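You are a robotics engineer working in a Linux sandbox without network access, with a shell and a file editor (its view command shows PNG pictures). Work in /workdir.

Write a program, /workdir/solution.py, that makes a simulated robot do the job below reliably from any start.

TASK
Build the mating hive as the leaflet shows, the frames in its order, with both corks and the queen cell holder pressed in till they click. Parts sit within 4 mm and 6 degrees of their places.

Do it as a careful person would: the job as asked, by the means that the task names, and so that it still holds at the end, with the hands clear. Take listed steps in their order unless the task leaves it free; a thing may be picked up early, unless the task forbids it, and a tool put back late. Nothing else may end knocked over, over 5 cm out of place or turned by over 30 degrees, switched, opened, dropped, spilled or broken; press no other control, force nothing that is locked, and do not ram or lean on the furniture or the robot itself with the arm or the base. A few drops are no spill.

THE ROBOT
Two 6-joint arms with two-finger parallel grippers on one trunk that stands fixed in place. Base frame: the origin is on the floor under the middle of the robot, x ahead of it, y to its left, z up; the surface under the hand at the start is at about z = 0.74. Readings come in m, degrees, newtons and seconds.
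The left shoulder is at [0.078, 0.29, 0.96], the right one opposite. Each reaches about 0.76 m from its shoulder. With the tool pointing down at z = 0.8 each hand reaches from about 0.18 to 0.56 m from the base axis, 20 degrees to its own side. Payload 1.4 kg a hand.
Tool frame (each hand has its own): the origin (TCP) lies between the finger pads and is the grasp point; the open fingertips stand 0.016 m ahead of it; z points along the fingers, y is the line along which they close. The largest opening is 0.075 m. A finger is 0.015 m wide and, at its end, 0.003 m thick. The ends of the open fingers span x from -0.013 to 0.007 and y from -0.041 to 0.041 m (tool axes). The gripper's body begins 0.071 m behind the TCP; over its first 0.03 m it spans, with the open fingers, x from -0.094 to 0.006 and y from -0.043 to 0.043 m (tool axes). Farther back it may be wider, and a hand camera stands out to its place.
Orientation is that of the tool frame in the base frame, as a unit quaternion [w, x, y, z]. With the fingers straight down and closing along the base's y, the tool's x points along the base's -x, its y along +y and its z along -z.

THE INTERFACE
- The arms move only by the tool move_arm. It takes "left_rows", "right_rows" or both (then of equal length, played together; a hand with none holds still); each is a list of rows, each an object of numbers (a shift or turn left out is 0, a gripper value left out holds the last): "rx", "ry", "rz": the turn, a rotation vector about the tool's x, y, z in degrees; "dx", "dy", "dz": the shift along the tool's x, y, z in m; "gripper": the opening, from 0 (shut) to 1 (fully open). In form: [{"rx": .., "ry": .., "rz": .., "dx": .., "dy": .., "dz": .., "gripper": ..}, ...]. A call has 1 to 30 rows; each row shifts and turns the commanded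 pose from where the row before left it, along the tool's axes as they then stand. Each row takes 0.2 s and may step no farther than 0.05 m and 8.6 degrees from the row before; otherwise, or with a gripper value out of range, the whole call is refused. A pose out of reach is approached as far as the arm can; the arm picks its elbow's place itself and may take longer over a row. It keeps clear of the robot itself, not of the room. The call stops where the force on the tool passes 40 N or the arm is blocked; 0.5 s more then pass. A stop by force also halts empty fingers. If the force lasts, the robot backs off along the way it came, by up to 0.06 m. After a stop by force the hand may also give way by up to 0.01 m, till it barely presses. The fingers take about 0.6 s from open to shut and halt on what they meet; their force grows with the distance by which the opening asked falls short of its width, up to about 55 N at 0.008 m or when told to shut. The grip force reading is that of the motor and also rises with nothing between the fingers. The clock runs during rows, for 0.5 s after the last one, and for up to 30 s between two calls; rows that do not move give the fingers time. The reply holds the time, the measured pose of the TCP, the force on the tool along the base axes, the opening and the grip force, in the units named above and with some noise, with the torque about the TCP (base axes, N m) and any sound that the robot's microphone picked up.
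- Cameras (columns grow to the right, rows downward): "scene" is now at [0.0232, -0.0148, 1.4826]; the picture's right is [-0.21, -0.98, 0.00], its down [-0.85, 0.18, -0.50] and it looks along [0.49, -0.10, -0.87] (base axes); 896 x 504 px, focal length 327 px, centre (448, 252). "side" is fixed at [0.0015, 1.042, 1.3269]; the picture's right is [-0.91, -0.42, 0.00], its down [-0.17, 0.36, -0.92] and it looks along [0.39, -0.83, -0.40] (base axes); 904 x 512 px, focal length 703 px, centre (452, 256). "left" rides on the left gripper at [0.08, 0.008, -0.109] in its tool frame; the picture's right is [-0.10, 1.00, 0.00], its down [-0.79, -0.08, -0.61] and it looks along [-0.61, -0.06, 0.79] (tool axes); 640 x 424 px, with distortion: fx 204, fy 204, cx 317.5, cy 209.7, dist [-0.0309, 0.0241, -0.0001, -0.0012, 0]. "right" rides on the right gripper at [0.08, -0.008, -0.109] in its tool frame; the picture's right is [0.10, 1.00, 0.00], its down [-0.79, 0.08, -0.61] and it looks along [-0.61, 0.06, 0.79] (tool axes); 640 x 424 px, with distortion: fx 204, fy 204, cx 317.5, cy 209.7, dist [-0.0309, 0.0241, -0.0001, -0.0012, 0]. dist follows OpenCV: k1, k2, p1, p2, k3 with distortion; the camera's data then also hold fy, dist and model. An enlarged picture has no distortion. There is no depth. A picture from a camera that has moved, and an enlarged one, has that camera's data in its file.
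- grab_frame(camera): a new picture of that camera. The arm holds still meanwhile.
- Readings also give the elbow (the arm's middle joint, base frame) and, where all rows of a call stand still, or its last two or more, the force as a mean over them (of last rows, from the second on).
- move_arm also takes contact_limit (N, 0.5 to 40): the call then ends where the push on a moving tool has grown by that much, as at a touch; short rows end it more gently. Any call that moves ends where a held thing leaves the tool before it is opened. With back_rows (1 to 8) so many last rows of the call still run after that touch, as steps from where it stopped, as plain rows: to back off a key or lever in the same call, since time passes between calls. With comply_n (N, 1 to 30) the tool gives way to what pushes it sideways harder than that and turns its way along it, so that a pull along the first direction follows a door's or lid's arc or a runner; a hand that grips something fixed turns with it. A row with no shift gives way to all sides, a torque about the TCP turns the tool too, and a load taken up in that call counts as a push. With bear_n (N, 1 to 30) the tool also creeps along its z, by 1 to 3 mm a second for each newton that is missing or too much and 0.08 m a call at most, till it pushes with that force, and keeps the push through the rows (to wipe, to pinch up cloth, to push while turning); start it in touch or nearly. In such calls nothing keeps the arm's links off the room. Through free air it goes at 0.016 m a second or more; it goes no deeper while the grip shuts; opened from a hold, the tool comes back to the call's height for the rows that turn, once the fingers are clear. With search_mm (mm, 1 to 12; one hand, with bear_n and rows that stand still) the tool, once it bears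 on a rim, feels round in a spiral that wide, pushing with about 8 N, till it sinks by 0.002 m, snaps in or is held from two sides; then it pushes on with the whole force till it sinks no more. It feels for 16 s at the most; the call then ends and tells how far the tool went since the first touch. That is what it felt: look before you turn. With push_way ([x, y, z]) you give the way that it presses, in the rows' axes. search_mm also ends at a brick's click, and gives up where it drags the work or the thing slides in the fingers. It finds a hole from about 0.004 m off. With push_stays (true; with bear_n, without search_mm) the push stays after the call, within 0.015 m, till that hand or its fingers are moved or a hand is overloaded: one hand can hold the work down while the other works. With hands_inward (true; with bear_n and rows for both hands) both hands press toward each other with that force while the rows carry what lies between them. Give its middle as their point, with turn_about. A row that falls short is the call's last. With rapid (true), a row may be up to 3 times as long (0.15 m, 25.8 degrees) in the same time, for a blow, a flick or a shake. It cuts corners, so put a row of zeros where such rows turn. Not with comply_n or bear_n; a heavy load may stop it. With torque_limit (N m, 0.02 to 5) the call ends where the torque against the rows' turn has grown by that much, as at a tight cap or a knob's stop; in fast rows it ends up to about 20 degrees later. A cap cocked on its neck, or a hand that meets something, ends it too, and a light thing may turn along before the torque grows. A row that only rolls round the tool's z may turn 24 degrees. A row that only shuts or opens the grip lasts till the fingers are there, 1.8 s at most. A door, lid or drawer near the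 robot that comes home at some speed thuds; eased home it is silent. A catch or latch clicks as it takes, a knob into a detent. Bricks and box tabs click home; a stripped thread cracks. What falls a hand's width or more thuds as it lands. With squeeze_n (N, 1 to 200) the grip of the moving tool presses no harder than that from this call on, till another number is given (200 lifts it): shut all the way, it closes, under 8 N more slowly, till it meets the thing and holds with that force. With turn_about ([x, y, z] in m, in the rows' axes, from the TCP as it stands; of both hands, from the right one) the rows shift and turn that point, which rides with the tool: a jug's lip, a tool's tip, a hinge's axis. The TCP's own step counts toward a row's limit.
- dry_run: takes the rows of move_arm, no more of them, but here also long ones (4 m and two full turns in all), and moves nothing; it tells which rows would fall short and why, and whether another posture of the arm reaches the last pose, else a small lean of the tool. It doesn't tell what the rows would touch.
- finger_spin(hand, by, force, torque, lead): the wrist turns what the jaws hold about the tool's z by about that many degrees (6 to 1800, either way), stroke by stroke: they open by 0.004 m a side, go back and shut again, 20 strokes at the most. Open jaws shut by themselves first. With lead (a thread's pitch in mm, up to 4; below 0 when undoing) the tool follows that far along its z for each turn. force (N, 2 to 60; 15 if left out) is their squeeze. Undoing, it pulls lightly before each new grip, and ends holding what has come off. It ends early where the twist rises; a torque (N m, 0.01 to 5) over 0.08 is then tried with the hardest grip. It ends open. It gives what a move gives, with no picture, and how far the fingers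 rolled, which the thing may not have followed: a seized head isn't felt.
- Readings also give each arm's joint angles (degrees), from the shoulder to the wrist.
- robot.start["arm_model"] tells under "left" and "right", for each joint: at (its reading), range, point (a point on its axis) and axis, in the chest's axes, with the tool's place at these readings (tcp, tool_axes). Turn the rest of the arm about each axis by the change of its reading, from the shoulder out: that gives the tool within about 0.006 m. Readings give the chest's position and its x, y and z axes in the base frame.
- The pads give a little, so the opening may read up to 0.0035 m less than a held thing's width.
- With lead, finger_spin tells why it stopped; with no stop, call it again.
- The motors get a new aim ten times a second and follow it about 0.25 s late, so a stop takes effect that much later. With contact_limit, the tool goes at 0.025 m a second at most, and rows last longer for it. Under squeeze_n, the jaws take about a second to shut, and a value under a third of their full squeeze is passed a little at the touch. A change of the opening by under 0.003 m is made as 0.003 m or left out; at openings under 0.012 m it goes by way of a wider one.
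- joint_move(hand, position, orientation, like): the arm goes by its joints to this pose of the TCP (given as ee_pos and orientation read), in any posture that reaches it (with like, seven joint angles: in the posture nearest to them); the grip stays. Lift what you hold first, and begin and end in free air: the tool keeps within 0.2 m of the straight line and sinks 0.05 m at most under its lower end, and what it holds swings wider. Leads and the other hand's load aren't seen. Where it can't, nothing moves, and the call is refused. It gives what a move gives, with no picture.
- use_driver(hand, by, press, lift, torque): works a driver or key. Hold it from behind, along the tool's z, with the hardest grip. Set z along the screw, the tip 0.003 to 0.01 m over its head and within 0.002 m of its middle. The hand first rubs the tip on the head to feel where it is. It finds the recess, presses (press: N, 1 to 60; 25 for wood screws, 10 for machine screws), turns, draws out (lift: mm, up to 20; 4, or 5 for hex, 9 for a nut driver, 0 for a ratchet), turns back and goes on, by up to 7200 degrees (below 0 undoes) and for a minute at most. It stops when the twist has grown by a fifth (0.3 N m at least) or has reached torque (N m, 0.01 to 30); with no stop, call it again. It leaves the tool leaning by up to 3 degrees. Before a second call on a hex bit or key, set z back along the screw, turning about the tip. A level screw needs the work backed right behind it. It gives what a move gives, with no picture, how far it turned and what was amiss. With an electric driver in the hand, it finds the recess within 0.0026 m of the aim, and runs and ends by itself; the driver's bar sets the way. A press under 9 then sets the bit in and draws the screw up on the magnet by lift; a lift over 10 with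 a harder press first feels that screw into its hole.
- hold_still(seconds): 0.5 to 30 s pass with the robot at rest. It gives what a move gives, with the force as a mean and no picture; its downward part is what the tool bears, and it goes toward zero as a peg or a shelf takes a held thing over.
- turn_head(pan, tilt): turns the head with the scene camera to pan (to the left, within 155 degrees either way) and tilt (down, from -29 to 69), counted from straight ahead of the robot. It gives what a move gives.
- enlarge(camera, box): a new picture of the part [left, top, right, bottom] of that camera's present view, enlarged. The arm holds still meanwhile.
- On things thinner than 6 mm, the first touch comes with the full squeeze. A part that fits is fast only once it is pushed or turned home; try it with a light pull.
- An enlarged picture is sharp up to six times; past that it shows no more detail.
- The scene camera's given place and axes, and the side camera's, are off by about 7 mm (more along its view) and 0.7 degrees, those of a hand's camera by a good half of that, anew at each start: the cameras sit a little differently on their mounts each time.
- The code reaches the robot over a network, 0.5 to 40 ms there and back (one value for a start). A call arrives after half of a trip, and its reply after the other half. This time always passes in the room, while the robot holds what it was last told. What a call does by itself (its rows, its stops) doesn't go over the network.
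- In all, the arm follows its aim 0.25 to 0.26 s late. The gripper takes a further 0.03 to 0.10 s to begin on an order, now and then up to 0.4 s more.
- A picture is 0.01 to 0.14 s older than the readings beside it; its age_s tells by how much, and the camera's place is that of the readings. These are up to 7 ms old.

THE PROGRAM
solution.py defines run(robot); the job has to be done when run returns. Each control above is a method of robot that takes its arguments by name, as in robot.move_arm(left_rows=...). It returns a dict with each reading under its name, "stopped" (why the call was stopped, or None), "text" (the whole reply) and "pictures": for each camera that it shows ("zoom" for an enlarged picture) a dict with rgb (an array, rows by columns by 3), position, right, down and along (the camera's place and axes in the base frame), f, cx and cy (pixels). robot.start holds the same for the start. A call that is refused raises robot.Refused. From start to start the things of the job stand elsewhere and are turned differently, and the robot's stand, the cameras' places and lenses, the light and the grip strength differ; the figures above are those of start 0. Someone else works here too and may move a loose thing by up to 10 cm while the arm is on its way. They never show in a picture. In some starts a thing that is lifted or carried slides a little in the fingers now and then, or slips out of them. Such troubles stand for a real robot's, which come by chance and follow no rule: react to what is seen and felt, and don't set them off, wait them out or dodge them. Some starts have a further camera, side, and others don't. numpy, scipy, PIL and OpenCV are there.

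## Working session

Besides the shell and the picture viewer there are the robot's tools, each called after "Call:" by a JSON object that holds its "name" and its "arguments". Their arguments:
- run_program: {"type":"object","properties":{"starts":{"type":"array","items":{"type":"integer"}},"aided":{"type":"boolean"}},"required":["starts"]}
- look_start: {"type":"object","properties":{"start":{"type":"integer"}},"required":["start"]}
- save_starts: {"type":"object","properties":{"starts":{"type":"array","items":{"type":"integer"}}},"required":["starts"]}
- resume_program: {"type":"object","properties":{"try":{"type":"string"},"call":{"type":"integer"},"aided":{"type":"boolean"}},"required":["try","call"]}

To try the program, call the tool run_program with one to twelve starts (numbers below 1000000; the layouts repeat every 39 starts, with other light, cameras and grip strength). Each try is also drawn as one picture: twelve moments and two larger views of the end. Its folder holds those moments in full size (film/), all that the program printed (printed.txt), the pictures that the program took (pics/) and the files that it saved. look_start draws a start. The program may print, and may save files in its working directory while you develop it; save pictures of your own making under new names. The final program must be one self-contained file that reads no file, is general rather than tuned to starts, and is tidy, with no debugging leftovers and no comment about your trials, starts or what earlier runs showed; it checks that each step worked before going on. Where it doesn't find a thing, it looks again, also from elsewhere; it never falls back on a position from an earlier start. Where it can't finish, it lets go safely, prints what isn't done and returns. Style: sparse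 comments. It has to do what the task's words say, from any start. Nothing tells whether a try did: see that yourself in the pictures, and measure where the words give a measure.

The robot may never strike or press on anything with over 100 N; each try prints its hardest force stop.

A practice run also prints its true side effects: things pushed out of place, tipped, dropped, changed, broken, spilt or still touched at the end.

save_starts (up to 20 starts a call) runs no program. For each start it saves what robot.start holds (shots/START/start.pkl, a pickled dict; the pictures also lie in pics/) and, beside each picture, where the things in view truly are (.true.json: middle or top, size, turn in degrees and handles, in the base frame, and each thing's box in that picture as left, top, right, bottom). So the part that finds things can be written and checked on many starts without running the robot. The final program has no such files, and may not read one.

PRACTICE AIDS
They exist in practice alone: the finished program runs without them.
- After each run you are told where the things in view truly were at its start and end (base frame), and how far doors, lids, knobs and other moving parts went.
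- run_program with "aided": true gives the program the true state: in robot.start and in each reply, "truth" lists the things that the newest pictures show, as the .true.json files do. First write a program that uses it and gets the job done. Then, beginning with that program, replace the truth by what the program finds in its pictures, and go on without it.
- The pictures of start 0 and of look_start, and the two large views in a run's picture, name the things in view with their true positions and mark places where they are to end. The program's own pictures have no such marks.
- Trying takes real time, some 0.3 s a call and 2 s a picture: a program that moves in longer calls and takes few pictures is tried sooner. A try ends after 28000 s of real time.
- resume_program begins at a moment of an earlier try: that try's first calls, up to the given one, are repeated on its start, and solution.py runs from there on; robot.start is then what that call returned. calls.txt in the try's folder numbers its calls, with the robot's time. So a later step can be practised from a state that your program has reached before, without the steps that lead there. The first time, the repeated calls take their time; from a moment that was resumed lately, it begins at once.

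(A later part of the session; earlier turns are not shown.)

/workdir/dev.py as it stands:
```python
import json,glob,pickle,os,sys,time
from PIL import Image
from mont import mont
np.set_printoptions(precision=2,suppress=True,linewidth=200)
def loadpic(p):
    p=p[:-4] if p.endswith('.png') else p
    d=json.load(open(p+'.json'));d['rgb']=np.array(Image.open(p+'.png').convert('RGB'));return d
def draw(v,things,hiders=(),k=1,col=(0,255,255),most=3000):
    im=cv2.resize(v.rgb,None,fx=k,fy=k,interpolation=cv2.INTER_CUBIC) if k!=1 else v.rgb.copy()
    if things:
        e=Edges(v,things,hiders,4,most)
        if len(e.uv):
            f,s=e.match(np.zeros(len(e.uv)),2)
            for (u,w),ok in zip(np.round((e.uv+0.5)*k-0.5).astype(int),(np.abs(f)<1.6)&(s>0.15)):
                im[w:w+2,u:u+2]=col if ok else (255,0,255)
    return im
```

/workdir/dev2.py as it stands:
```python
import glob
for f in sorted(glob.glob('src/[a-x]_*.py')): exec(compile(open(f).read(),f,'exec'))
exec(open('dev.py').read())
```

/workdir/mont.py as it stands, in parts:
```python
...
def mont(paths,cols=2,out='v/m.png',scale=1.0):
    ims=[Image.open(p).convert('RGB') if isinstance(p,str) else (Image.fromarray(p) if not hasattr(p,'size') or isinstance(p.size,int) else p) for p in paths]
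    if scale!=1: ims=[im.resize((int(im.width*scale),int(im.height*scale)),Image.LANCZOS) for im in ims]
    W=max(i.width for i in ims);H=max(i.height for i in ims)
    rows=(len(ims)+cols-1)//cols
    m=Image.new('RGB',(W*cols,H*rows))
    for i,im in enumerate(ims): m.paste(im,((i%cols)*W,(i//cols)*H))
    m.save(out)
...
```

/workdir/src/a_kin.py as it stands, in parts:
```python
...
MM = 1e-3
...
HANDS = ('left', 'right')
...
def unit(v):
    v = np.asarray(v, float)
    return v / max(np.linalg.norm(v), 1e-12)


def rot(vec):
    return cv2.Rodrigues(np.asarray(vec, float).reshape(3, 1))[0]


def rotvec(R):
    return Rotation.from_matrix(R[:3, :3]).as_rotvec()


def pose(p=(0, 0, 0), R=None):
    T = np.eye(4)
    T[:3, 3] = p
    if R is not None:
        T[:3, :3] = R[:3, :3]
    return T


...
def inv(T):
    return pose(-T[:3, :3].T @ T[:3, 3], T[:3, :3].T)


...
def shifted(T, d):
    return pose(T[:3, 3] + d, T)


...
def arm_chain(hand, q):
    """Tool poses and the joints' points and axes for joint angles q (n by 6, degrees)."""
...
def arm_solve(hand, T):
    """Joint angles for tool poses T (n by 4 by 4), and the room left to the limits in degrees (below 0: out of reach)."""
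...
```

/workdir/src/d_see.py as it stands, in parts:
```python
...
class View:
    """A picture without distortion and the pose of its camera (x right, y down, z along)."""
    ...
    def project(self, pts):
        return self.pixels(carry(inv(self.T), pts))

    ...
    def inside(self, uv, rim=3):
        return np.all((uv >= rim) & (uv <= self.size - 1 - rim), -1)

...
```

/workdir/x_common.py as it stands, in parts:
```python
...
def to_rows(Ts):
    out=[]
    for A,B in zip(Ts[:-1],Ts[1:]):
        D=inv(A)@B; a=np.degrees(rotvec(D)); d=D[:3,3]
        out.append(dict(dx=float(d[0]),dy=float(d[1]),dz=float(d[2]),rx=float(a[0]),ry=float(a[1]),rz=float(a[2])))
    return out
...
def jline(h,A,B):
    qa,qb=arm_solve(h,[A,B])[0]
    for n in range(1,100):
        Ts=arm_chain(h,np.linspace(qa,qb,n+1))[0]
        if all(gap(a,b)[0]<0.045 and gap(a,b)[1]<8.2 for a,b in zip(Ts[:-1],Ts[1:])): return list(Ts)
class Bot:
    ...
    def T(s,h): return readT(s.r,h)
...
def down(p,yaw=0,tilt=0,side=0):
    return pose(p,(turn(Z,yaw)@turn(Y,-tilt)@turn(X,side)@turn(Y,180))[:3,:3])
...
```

View /workdir/v/m.png

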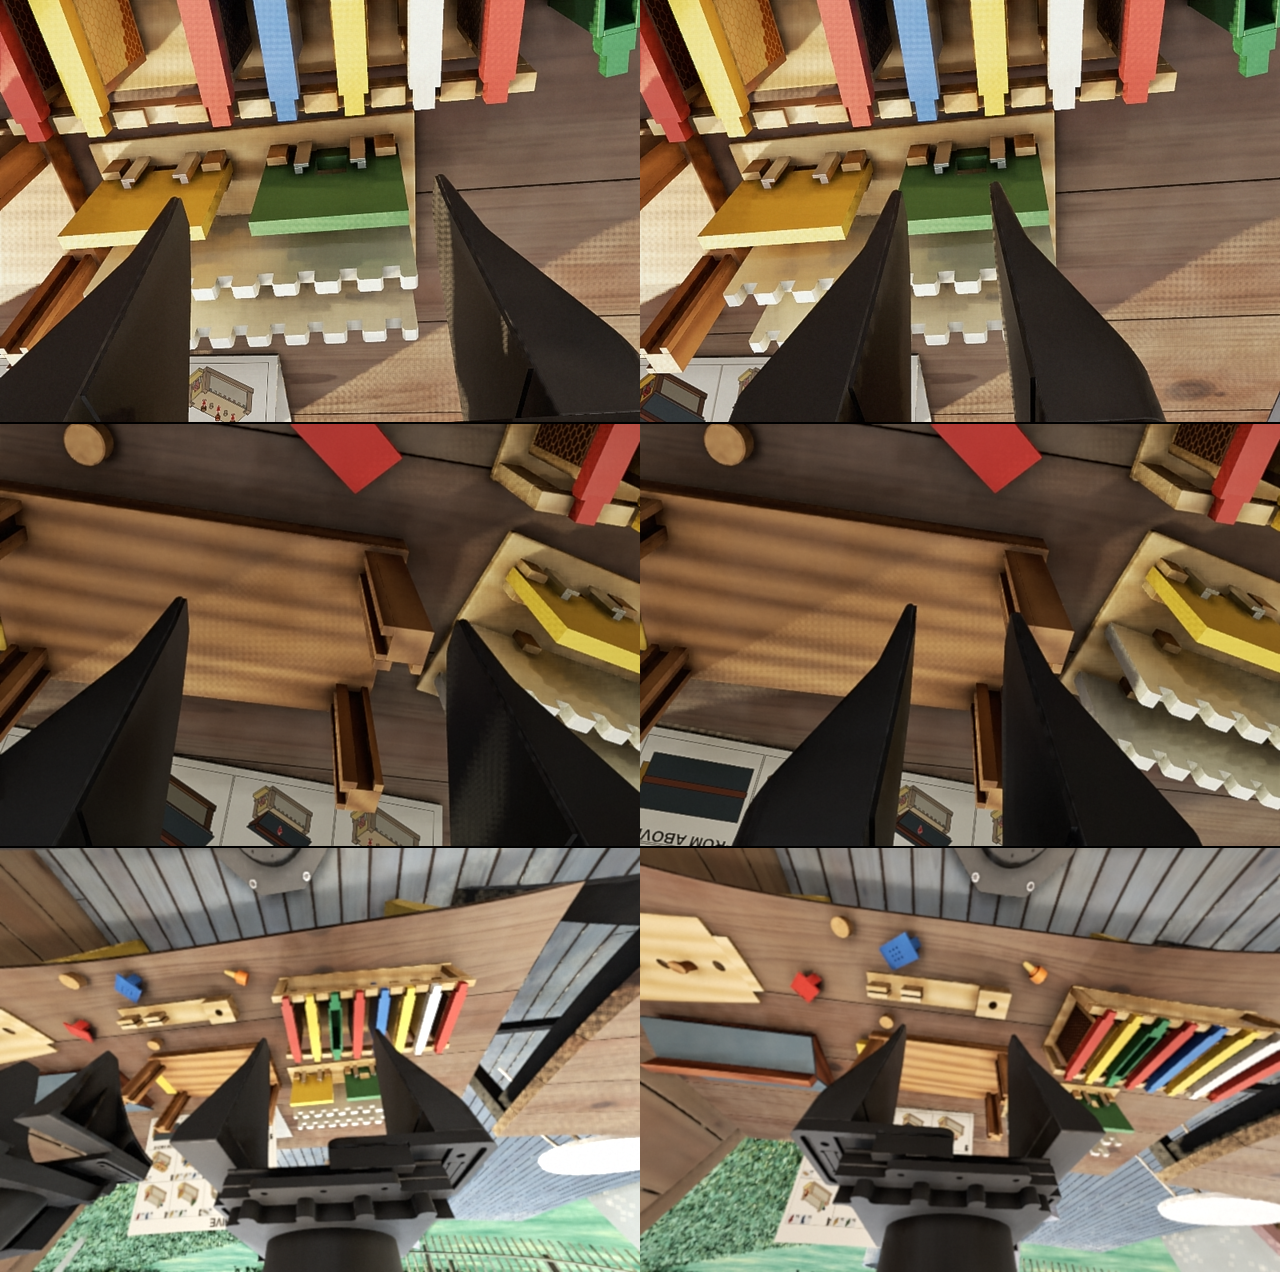

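```bash
cd /workdir && sed -i 's/w_<423/w_<420/' t_fing.py && python3 t_fing.py >/dev/null && cat > t_tmp.py <<'EOF'
exec(open('dev2.py').read())
np.set_printoptions(precision=3)
def readT(r,h):
    q=r[h+'_orientation']
    return pose(r[h+'_ee_pos'],Rotation.from_quat([q[1],q[2],q[3],q[0]]).as_matrix())
for h in HANDS:
    Ms=[]
    for s in range(20):
        r=pickle.load(open('shots/%d/start.pkl'%s,'rb'))
        v=View(r['pictures'][h]);M=inv(readT(r,h))@v.T
        Ms.append(np.r_[M[:3,3]*1e3,np.degrees(rotvec(M)),v.f])
    print(h,np.mean(Ms,0),np.std(Ms,0))
print({k:v for k,v in r.items() if k not in('pictures','arm_model','text')})
print({k:v for k,v in r['pictures']['left'].items() if k!='rgb'})
EOF
python3 t_tmp.py
```

```text
left [  80.028    7.794 -109.519  -28.452  -31.333   91.747  204.   ] [0.225 0.256 0.181 0.071 0.076 0.066 0.   ]
right [  80.477   -7.743 -110.339  -30.551  -27.71    81.133  204.   ] [0.696 0.756 0.198 0.08  0.066 0.062 0.   ]
{'stopped': None, 'clock': 0.0, 'left_ee_pos': [0.3127, 0.1178, 0.9744], 'left_orientation': [0.001, 0.003, 1.0, -0.004], 'left_contact_force': [-0.7, 0.8, -0.1], 'left_wrist_torque': [0.01, -0.02, -0.02], 'left_gripper_width': 0.075, 'left_grasp_force': 0.0, 'left_joint angles': [31.4, 16.4, 0.0, 87.0, 76.2, 89.7, 31.2], 'left_elbow': [0.1408, 0.251, 1.2129], 'right_ee_pos': [0.3139, -0.1145, 0.9738], 'right_orientation': [0.002, -0.003, 1.0, 0.001], 'right_contact_force': [0.3, -0.8, -0.2], 'right_wrist_torque': [-0.02, -0.01, -0.03], 'right_gripper_width': 0.075, 'right_grasp_force': 0.0, 'right_joint angles': [31.9, 17.2, 0.0, 86.1, 76.5, 90.0, 31.6], 'right_elbow': [0.143, -0.2479, 1.212], 'chest position': [-0.0002, -0.0001, 0.96], 'chest axes': [[1.0, -0.0004, 0.0], [0.0004, 1.0, 0.0], [0.0, 0.0, 1.0]],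 'head pan, tilt': [-14.2, 63.9]}
{'position': array([0.233, 0.127, 1.083]), 'right': array([ 0.101,  0.995, -0.007]), 'down': array([ 0.785, -0.075,  0.614]), 'along': array([ 0.611, -0.068, -0.789]), 'f': 204.0, 'cx': 317.5, 'cy': 209.7, 'fy': 204.0, 'dist': array([-0.031,  0.024, -0.   , -0.001,  0.   ]), 'model': 'radial', 'age_s': 0.032}
```

View /workdir/v/m.png

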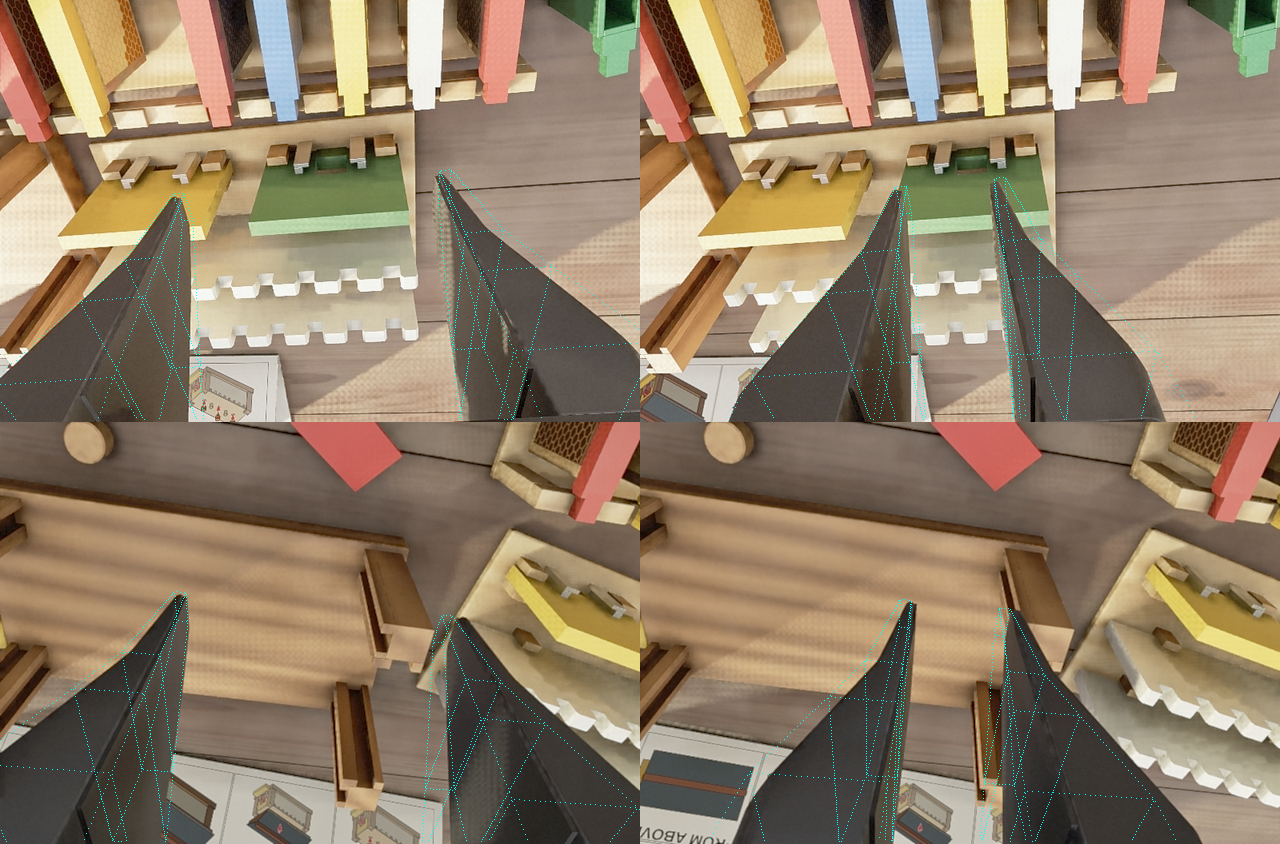

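```bash
cd /workdir && grep -h "^0.0" runs/006_start*/printed.txt | tr '\n' ' '; cat > t_fing2.py <<'EOF'
exec(open('dev2.py').read())
from scipy.optimize import least_squares
MOUNT={'left':pose(np.array([80.03,7.8,-109.5])*MM,rot(np.radians([-28.45,-31.33,91.75]))),'right':pose(np.array([80.4,-7.8,-110.3])*MM,rot(np.radians([-30.55,-27.71,81.13])))}
data=[]
for s in (1,4,5,7,8,9):
    ws=[float(l) for l in open('runs/006_start%d/printed.txt'%s) if l.startswith('0.0')]
    ks=(19,21,25,27) if s==1 else (14,16,20,22)
    for j,k in enumerate(ks):
        v=View(loadpic('runs/006_start%d/pics/%03d_zoom'%(s,k)));h=HANDS[j//2]
        g=v.soft.max(2);m=g<48
        m=ndimage.binary_opening(ndimage.binary_closing(np.pad(m,5,'edge'),iterations=3),iterations=1)[5:-5,5:-5]
        lab,n=ndimage.label(m);keep=[l for l in np.unique(lab[-3]) if l and (lab==l).sum()>3000]
        m=np.isin(lab,keep)
        cs=cv2.findContours(m.astype(np.uint8),cv2.RETR_EXTERNAL,cv2.CHAIN_APPROX_NONE)[0]
        pts=np.vstack([c[:,0] for c in cs]).astype(float);pts=pts[v.inside(pts,8)&(pts[:,1]<380)][::3]
        # subpixel: move to the strongest slope along the gradient
        gy,gx=np.gradient(cv2.GaussianBlur(m.astype(np.float32),(0,0),2));i=pts.astype(int);nrm=-np.c_[gx[i[:,1],i[:,0]],gy[i[:,1],i[:,0]]];nrm/=np.linalg.norm(nrm,axis=1)[:,None]+1e-9
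        t=np.arange(-3,7,0.25);L=pts[:,None]+t[:,None]*nrm[:,None]
        pr=ndimage.map_coordinates(v.soft.mean(2),[L[...,1],L[...,0]],order=1);sl=pr[:,4:]-pr[:,:-4];k=sl.argmax(1)
        ok=sl.max(1)>8
        data.append((v,h,ws[j],(pts+(t[k+2])[:,None]*nrm)[ok],len(data)//2))
ZS=np.array([16,0,-12,-30,-50.])
def outline(p,s,w):
    zs=ZS.copy();zs[2]=p[10];th=p[:5];bk=p[5:10]
    return np.array([(x,s*(w*500+y+p[11]),z) for z,x,y in list(zip(zs,[6.5]*5,th))[::-1]+[(16,6.5,0)]+list(zip(zs,bk,[0]*5))])*MM
def res(x):
    p=x[:12];out=[]
    for v,h,w,pts,c in data:
        e=x[12+6*c:18+6*c];v.T=MOUNT[h]@pose(e[:3]*MM,rot(np.radians(e[3:])))
        best=[]
        for s in BOTH:
            P=v.project(outline(p,s,w));a,b=P[:-1],P[1:];d=b-a
            t=np.clip(np.sum((pts[:,None]-a)*d,2)/np.sum(d*d,1),0,1);r=pts[:,None]-a-t[...,None]*d
            best.append(np.linalg.norm(r,axis=2)*np.sign(r[...,0]*d[:,1]-r[...,1]*d[:,0]))
        best=np.hstack(best);out.append(best[np.arange(len(pts)),np.abs(best).argmin(1)])
    e=x[12:].reshape(-1,6)/np.array([2.3]*3+[0.25]*3)
    r=np.concatenate(out);r=r/np.sqrt(np.sqrt(1+(r/1.0)**2))
    return np.r_[r*0.5,e.ravel(),(p[5:10]-P0[5:10])/3]
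P0=np.array([3,6,8,15,24,-3.3,-20,-33,-53,-85,-12,0])
r=least_squares(res,np.r_[P0,np.zeros(72)],max_nfev=30)
print(r.x[:12]);print(r.x[12:].reshape(-1,6));print(r.x[12:].reshape(-1,6).mean(0),np.median(np.abs(r.fun)))
res(r.x);ims=[]
for v,h,w,pts,c in [data[i] for i in (0,1,6,7)]:
    im=(255*(v.rgb/255.)**0.6).astype(np.uint8)
    for s in BOTH: cv2.polylines(im,[np.round(v.project(outline(r.x[:12],s,w))*16).astype(np.int32)],False,(0,255,255),1,cv2.LINE_AA,4)
    ims.append(im[150:])
mont(ims,2)
EOF
python3 t_fing2.py
```

```text
0.0746 0.0257 0.0749 0.0257 0.0749 0.026 0.0749 0.026 0.075 0.0265 0.075 0.0265 0.075 0.0261 0.075 0.0258 0.0749 0.0264 0.0749 0.0262 0.0749 0.0261 0.0749 0.0264 [  3.84   4.8    7.2   14.8   23.24  -6.59 -20.72 -27.86 -38.02 -85.   -11.48   0.42]
[[  2.11  -1.52   2.19   0.16  -0.34  -0.15]
 [ -2.85  -4.43   4.65  -0.06  -0.23   0.07]
 [  4.57  -4.38   2.22  -0.04   0.09   0.24]
 [ -2.6   -1.22   7.11  -0.11  -0.04   0.49]
 [-16.85   5.38  36.21  -2.25  -1.44  -0.23]
 [  3.24   2.46   6.61   0.23   0.05   0.47]
 [ -0.14   0.33  -0.63   0.21  -0.44  -0.6 ]
 [  2.65  -1.56  -0.54  -0.78   0.46   0.32]
 [ -0.62  -1.65  -4.92  -0.36   0.01  -0.32]
 [  0.1   -2.17   3.56   0.23  -0.26  -0.28]
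 [  1.29  -0.74   9.06  -0.59  -0.11   0.1 ]
 [ -1.7   -2.17  -0.99   0.1    0.18   0.2 ]]
[-0.9  -0.97  5.38 -0.27 -0.17  0.03] 0.640217703448237
```

View /workdir/v/m.png

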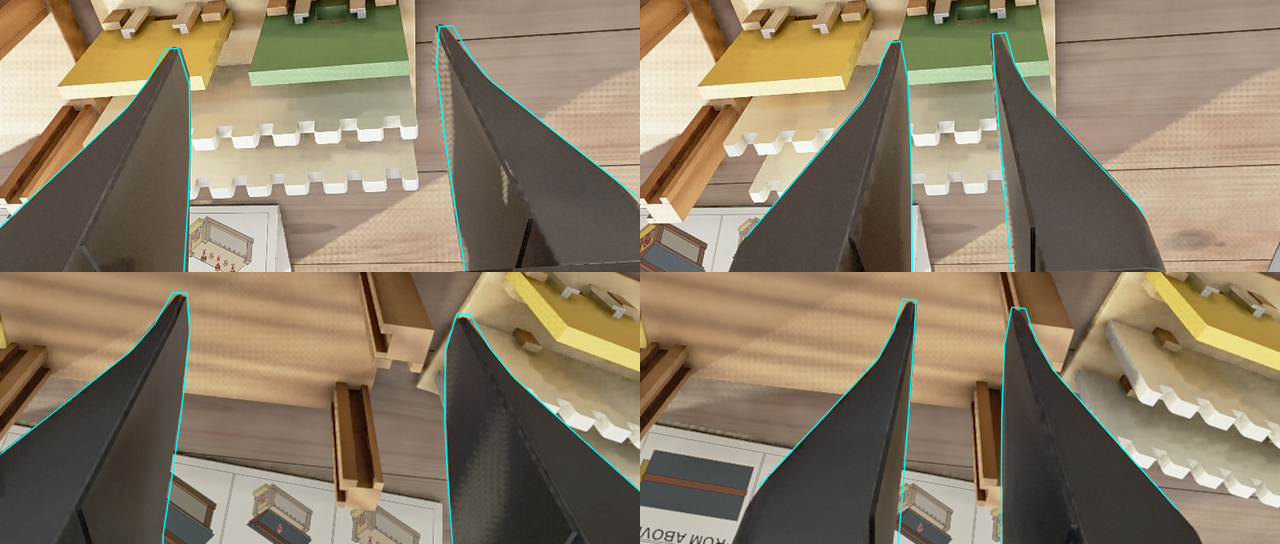

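```bash
cd /workdir && cat > t_fing2.py <<'EOF'
exec(open('dev2.py').read())
from scipy.optimize import least_squares
MOUNT={'left':pose(np.array([80.03,7.8,-109.5])*MM,rot(np.radians([-28.45,-31.33,91.75]))),'right':pose(np.array([80.4,-7.8,-110.3])*MM,rot(np.radians([-30.55,-27.71,81.13])))}
data=[]
for s in (1,4,5,7,8,9):
    ws=[float(l) for l in open('runs/006_start%d/printed.txt'%s) if l.startswith('0.0')]
    ks=(19,21,25,27) if s==1 else (14,16,20,22)
    for j,k in enumerate(ks):
        data.append((View(loadpic('runs/006_start%d/pics/%03d_zoom'%(s,k))),HANDS[j//2],ws[j],len(data)//2))
def outline(p,s,w):
    zs=np.array([16,0,p[10],-30,-50.]);th=p[:5];bk=p[5:10]
    return np.array([(x,s*(w*500+y+p[11]),z) for z,x,y in list(zip(zs,[6.5]*5,th))[::-1]+[(16,6.5,0)]+list(zip(zs,bk,[0]*5))])*MM
N=[12,12,8,12,3,4,12,8,10,0]
def samples(x,d):
    v,h,w,c=d;e=x[12+6*c:18+6*c];v.T=MOUNT[h]@pose(e[:3]*MM,rot(np.radians(e[3:])))
    U=[];Nn=[]
    for s in BOTH:
        P=v.project(outline(x[:12],s,w))
        for a,b,n in zip(P[:-1],P[1:],N):
            t=(np.arange(n)+0.5)/max(n,1);U.append(a+t[:,None]*(b-a));Nn.append(np.tile(unit((b-a)[::-1]*[-1,1])*s,(n,1)))
    return np.vstack(U),np.vstack(Nn)
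P0=np.array([2.4,4.8,7.2,14.8,23.2,-3.3,-18,-28,-45,-85,-11.5,0]);x=np.r_[P0,np.zeros(72)]
for reach in (22,12,6,4,3,3):
    obs=[]
    for d in data:
        U,Nn=samples(x,d);t=np.arange(-reach-2,reach+2.1,0.25);L=U[:,None]+t[:,None]*Nn[:,None]
        pr=np.sqrt(ndimage.map_coordinates(d[0].soft.mean(2),[L[...,1],L[...,0]],order=1,mode='nearest'));sl=(pr[:,8:]-pr[:,:-8])*(pr[:,:-8]<8.5);
        lin=pr**2;k=sl.argmax(1);l2=lin[:,6:-2]-lin[:,2:-6];k=np.where(np.abs(np.arange(sl.shape[1])-k[:,None])<=6,l2,-99).argmax(1)
        obs.append((U+t[k+4][:,None]*Nn,Nn,(sl.max(1)>0.7)&d[0].inside(U,10)))
    def res(x):
        r=np.concatenate([np.sum((samples(x,d)[0]-o[0])*o[1],1)[o[2]] for d,o in zip(data,obs)])
        r=r/np.sqrt(1+(r/(reach/4))**2)**0.7
        return np.r_[r*0.6,(x[12:].reshape(-1,6)/np.array([2.3]*3+[0.25]*3)).ravel(),(x[5:10]-P0[5:10])/5]
    r=least_squares(res,x,max_nfev=6);x=r.x;print(x[:12],np.median(np.abs(r.fun))/0.6)
print(x[12:].reshape(-1,6));print(x[12:].reshape(-1,6).mean(0))
ims=[]
for d in [data[i] for i in (0,1,6,7,8,9,14,15)]:
    samples(x,d);v,h,w,c=d
    for s in BOTH:
        P=v.project(outline(x[:12],s,w));o=np.round(P[5]-(40,12)).astype(int)
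        im=cv2.resize((255*(v.rgb[o[1]:o[1]+80,o[0]:o[0]+80]/255.)**0.6).astype(np.uint8),None,fx=4,fy=4,interpolation=cv2.INTER_CUBIC)
        cv2.polylines(im,[np.round(((P-o+0.5)*4-0.5)*16).astype(np.int32)],False,(0,255,255),1,cv2.LINE_AA,4)
        ims.append(im)
mont(ims,4,scale=0.8)
EOF
python3 t_fing2.py
```

```text
[  1.88   5.03   7.13  14.9   23.12  -6.97 -23.11 -29.11 -39.22 -85.   -11.36   0.63] 0.7141323145689741
[  2.21   5.1    7.16  14.96  23.13  -7.07 -20.78 -27.7  -38.74 -85.   -11.55   0.53] 0.37353479950710555
[  2.35   5.23   7.3   15.08  23.34  -6.49 -20.09 -26.83 -38.33 -85.   -11.44   0.38] 0.2979508888248115
[  2.42   5.31   7.37  15.15  23.44  -6.02 -19.73 -26.41 -38.2  -85.   -11.41   0.29] 0.2594842740650071
[  2.45   5.34   7.4   15.17  23.48  -5.71 -19.54 -26.22 -38.47 -85.   -11.43   0.26] 0.2519217625118625
[  2.45   5.33   7.41  15.17  23.47  -5.74 -19.6  -26.14 -38.74 -85.   -11.46   0.25] 0.2454645068624414
[[ 1.69 -1.15 -0.76 -0.03 -0.06 -0.02]
 [-2.77 -4.12  4.41  0.22 -0.3  -0.  ]
 [ 4.58 -4.19  2.3   0.17  0.07  0.22]
 [-3.07 -1.2   8.14  0.17  0.17  0.33]
 [ 1.59  0.07 -4.93 -0.01  0.03 -0.15]
 [ 3.15  2.4   5.98  0.17  0.1   0.43]
 [-0.3   0.55 -2.    0.18 -0.3  -0.46]
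 [ 3.5  -1.1  -1.06 -0.12  0.18  0.04]
 [-0.28 -0.95 -5.75  0.01 -0.16 -0.31]
 [-0.2  -3.41  3.98 -0.05 -0.08  0.17]
 [ 0.12 -0.44 -1.12  0.23  0.11 -0.33]
 [-1.07 -2.42 -1.07  0.02 -0.03  0.67]]
[ 0.58 -1.33  0.68  0.08 -0.02  0.05]
```

View /workdir/v/m.png

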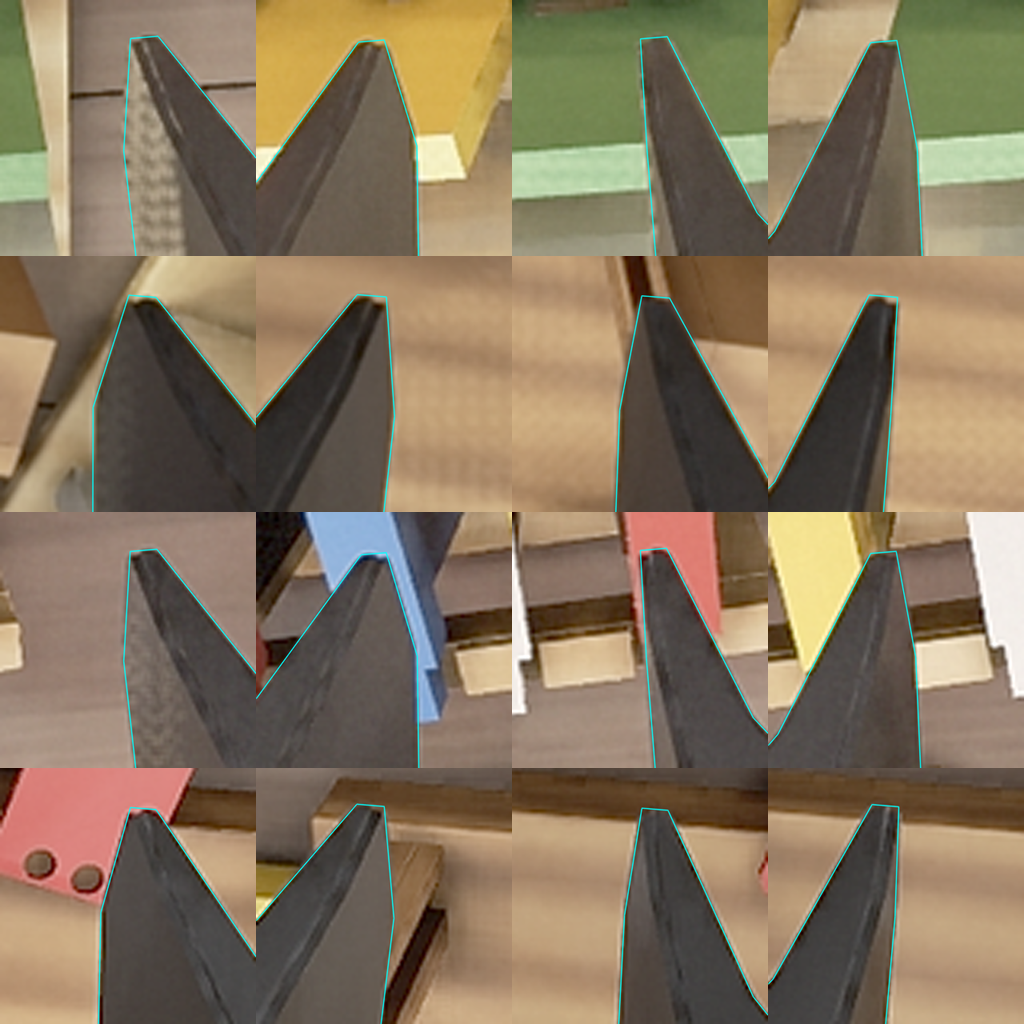

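```bash
cd /workdir
cat > x5.py <<'EOF'
def run(robot):
    b=Bot(robot);log=[]
    h='right'
    b.go('left',shifted(b.T('left'),Z*max(0,1.0-b.T('left')[2,3])))
    b.go('left',arm_chain('left',np.array([-85,-10,75,85,90,0.]))[0][0])
    tr={t['name']:t for t in robot.start['truth']} if 'truth' in robot.start else {}
    P=np.array([0.5,-0.15,0.95])
    T0=down(P,0,25)
    cmd=b.T(h)
    def go(Ts,tag,pic=True):
        nonlocal cmd
        rows=to_rows([cmd]+list(Ts))+[{}]
        b.r=robot.move_arm(right_rows=rows);cmd=Ts[-1]
        p=robot.enlarge(camera=h,box=[150,20,490,245])['pictures']['zoom'] if pic else None
        log.append((tag,cmd,b.T(h),b.r['right_joint angles'],b.r['right_contact_force'],p))
    go(jline(h,cmd,T0)[1:],'go')
    q0=arm_solve(h,T0)[0][0]
    F=lambda q: arm_chain(h,q)[0][0]
    for k in [0.25,0.5,0.75,1,1.5,2,1.75,1.5,1.25,1,0.75,0.5,0,-0.5,-1,-0.75,-0.5,-0.25,0,0.25,0.5,1]:
        go([F(q0+k*np.array([1,-1,1,-1,1,1]))],'sweep')
    rng=np.random.default_rng(0)
    for i in range(6):
        q=q0+rng.uniform(-2,2,6)
        go([F(q)],'step')
        go([F(q+a*np.array([1,-1,1,1,1,1])) for a in (1,1,-0.8,-0.8,0.6,0.6,-0.45,-0.45,0.3,0.3,-0.2,-0.2,0.1,0.1,0)],'dither')
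    b.r=robot.hold_still(seconds=5);log.append(('wait',cmd,b.T(h),b.r['right_joint angles'],None,None))
    pickle.dump((log,readT(robot.start,h),robot.start['pictures'][h]),open('log.pkl','wb'))
EOF
cat src/a_kin.py x_common.py x5.py > solution.py
```

```text
(no output)
```

Call:
{"name": "run_program", "arguments": {"starts": [0,3], "aided": true}}

```text
start 0: the program crashed; ended at 31 s after 53 calls; force stops 0; side effects: none; picture: runs/008_start0/film.png
truly, at the start (base frame, m): side wall middle [0.623, 0.151, 0.794], turned -88.0 degrees; side wall middle [0.671, 0.153, 0.794], turned -88.0 degrees; entrance wall middle [0.571, 0.088, 0.794], turned -88.0 degrees; entrance slide middle [0.391, -0.379, 0.744], turned -140.0 degrees; vent wall middle [0.567, 0.212, 0.794], turned -88.0 degrees; vent slide middle [0.316, -0.211, 0.744], turned -149.0 degrees; frame feeder middle [0.402, 0.154, 0.792], turned -92.0 degrees; honey frame middle [0.406, 0.262, 0.792], turned -92.0 degrees; dark comb frame middle [0.399, 0.082, 0.792], turned -92.0 degrees; dark comb frame middle [0.408, 0.334, 0.792], turned -92.0 degrees; dark comb frame middle [0.403, 0.19, 0.792], turned -92.0 degrees; honey frame middle [0.4, 0.118, 0.792], turned -92.0 degrees; wax sheet frame middle [0.407, 0.298, 0.792], turned -92.0 degrees; dummy board middle [0.404, 0.226, 0.792], turned -92.0 degrees; crown board middle [0.387, -0.598, 0.753], turned 98.0 degrees; hive roof middle [0.572, -0.547, 0.776], turned -90.0 degrees
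truly, at the end (base frame, m): side wall middle [0.623, 0.151, 0.794], turned -88.0 degrees; side wall middle [0.671, 0.153, 0.794], turned -88.0 degrees; entrance wall middle [0.571, 0.088, 0.794], turned -88.0 degrees; entrance slide middle [0.391, -0.379, 0.744], turned -140.0 degrees; vent wall middle [0.567, 0.212, 0.794], turned -88.0 degrees; vent slide middle [0.316, -0.211, 0.744], turned -149.0 degrees; frame feeder middle [0.402, 0.154, 0.792], turned -92.0 degrees; honey frame middle [0.406, 0.262, 0.792], turned -92.0 degrees; dark comb frame middle [0.399, 0.082, 0.792], turned -92.0 degrees; dark comb frame middle [0.408, 0.334, 0.792], turned -92.0 degrees; dark comb frame middle [0.403, 0.19, 0.792], turned -92.0 degrees; honey frame middle [0.4, 0.118, 0.792], turned -92.0 degrees; wax sheet frame middle [0.407, 0.298, 0.792], turned -92.0 degrees; dummy board middle [0.404, 0.226, 0.792], turned -92.0 degrees; crown board middle [0.387, -0.598, 0.753], turned 98.0 degrees; hive roof middle [0.572, -0.547, 0.776], turned -90.0 degrees
left err mm [-0.   0.2  0. ] deg [-0.11  0.    0.  ] F [0.1, 0.0, 0.7] t 0.8
left err mm [-0.   3.1  1.6] deg [0.1  0.13 0.42] F [0.4, -0.7, -2.6] t 4.1
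Traceback (most recent call last):
  File "solution.py", line 217, in run
    go([F(q)],'step')
    ~~^^^^^^^^^^^^^^^
  File "solution.py", line 206, in go
    b.r=robot.move_arm(right_rows=rows);cmd=Ts[-1]
        ~~~~~~~~~~~~~~^^^^^^^^^^^^^^^^^
Refused: row 1 steps farther than a row can; nothing moved

start 3: the program crashed; ended at 31 s after 53 calls; force stops 0; side effects: none; picture: runs/008_start3/film.png
truly, at the start (base frame, m): side wall middle [0.465, 0.172, 0.794], turned -99.0 degrees; side wall middle [0.513, 0.165, 0.794], turned -99.0 degrees; entrance wall middle [0.402, 0.119, 0.794], turned -99.0 degrees; entrance slide middle [0.331, -0.093, 0.744], turned 82.0 degrees; vent wall middle [0.422, 0.242, 0.794], turned -99.0 degrees; vent slide middle [0.205, -0.252, 0.744], turned -3.0 degrees; frame feeder middle [0.264, 0.148, 0.792], turned -95.0 degrees; honey frame middle [0.273, 0.256, 0.792], turned -95.0 degrees; dark comb frame middle [0.259, 0.076, 0.792], turned -95.0 degrees; dark comb frame middle [0.279, 0.327, 0.792], turned -95.0 degrees; dark comb frame middle [0.267, 0.184, 0.792], turned -95.0 degrees; honey frame middle [0.262, 0.112, 0.792], turned -95.0 degrees; wax sheet frame middle [0.276, 0.291, 0.792], turned -95.0 degrees; dummy board middle [0.27, 0.22, 0.792], turned -95.0 degrees; crown board middle [0.298, -0.483, 0.753], turned -90.0 degrees; hive roof middle [0.536, -0.485, 0.776], turned -174.0 degrees
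truly, at the end (base frame, m): side wall middle [0.465, 0.172, 0.794], turned -99.0 degrees; side wall middle [0.513, 0.165, 0.794], turned -99.0 degrees; entrance wall middle [0.402, 0.119, 0.794], turned -99.0 degrees; entrance slide middle [0.331, -0.093, 0.744], turned 82.0 degrees; vent wall middle [0.422, 0.242, 0.794], turned -99.0 degrees; vent slide middle [0.205, -0.252, 0.744], turned -3.0 degrees; frame feeder middle [0.264, 0.148, 0.792], turned -95.0 degrees; honey frame middle [0.273, 0.256, 0.792], turned -95.0 degrees; dark comb frame middle [0.259, 0.076, 0.792], turned -95.0 degrees; dark comb frame middle [0.279, 0.327, 0.792], turned -95.0 degrees; dark comb frame middle [0.267, 0.184, 0.792], turned -95.0 degrees; honey frame middle [0.262, 0.112, 0.792], turned -95.0 degrees; wax sheet frame middle [0.276, 0.291, 0.792], turned -95.0 degrees; dummy board middle [0.27, 0.22, 0.792], turned -95.0 degrees; crown board middle [0.298, -0.483, 0.753], turned -90.0 degrees; hive roof middle [0.536, -0.485, 0.776], turned -174.0 degrees
left err mm [-0.4  0.5 -1.5] deg [-0.   -0.    0.11] F [0.1, -0.2, -3.0] t 0.8
left err mm [0.1 2.8 1.9] deg [ 0.02 -0.06  0.2 ] F [0.7, -1.3, -2.4] t 3.7
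Traceback (most recent call last):
  File "solution.py", line 217, in run
    go([F(q)],'step')
    ~~^^^^^^^^^^^^^^^
  File "solution.py", line 206, in go
    b.r=robot.move_arm(right_rows=rows);cmd=Ts[-1]
        ~~~~~~~~~~~~~~^^^^^^^^^^^^^^^^^
Refused: row 1 steps farther than a row can; nothing moved
```

```bash
cd /workdir && sed -i "s/        go(\[F(q)\],'step')/        go(line(cmd,F(q))[1:],'step')/; s/np.array(\[1,-1,1,1,1,1\])/np.array([1,-0.7,0.7,1,1,1])/" x5.py && cat src/a_kin.py x_common.py x5.py > solution.py
```

```text
(no output)
```

Call:
{"name": "run_program", "arguments": {"starts": [0], "aided": true}}

```text
start 0: the program ran to its end; ended at 59 s after 73 calls; force stops 0; side effects: none; picture: runs/009_start0/film.png
truly, at the start (base frame, m): side wall middle [0.623, 0.151, 0.794], turned -88.0 degrees; side wall middle [0.671, 0.153, 0.794], turned -88.0 degrees; entrance wall middle [0.571, 0.088, 0.794], turned -88.0 degrees; entrance slide middle [0.391, -0.379, 0.744], turned -140.0 degrees; vent wall middle [0.567, 0.212, 0.794], turned -88.0 degrees; vent slide middle [0.316, -0.211, 0.744], turned -149.0 degrees; frame feeder middle [0.402, 0.154, 0.792], turned -92.0 degrees; honey frame middle [0.406, 0.262, 0.792], turned -92.0 degrees; dark comb frame middle [0.399, 0.082, 0.792], turned -92.0 degrees; dark comb frame middle [0.408, 0.334, 0.792], turned -92.0 degrees; dark comb frame middle [0.403, 0.19, 0.792], turned -92.0 degrees; honey frame middle [0.4, 0.118, 0.792], turned -92.0 degrees; wax sheet frame middle [0.407, 0.298, 0.792], turned -92.0 degrees; dummy board middle [0.404, 0.226, 0.792], turned -92.0 degrees; crown board middle [0.387, -0.598, 0.753], turned 98.0 degrees; hive roof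 middle [0.572, -0.547, 0.776], turned -90.0 degrees
truly, at the end (base frame, m): side wall middle [0.623, 0.151, 0.794], turned -88.0 degrees; side wall middle [0.671, 0.153, 0.794], turned -88.0 degrees; entrance wall middle [0.571, 0.088, 0.794], turned -88.0 degrees; entrance slide middle [0.391, -0.379, 0.744], turned -140.0 degrees; vent wall middle [0.567, 0.212, 0.794], turned -88.0 degrees; vent slide middle [0.316, -0.211, 0.744], turned -149.0 degrees; frame feeder middle [0.402, 0.154, 0.792], turned -92.0 degrees; honey frame middle [0.406, 0.262, 0.792], turned -92.0 degrees; dark comb frame middle [0.399, 0.082, 0.792], turned -92.0 degrees; dark comb frame middle [0.408, 0.334, 0.792], turned -92.0 degrees; dark comb frame middle [0.403, 0.19, 0.792], turned -92.0 degrees; honey frame middle [0.4, 0.118, 0.792], turned -92.0 degrees; wax sheet frame middle [0.407, 0.298, 0.792], turned -92.0 degrees; dummy board middle [0.404, 0.226, 0.792], turned -92.0 degrees; crown board middle [0.387, -0.598, 0.753], turned 98.0 degrees; hive roof middle [0.572, -0.547, 0.776], turned -90.0 degrees
left err mm [-0.   0.2  0. ] deg [-0.11  0.    0.  ] F [0.1, 0.0, 0.7] t 0.8
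left err mm [-0.3  2.6  2.1] deg [ 0.2  -0.01  0.63] F [0.4, -1.7, -2.2] t 4.0
```

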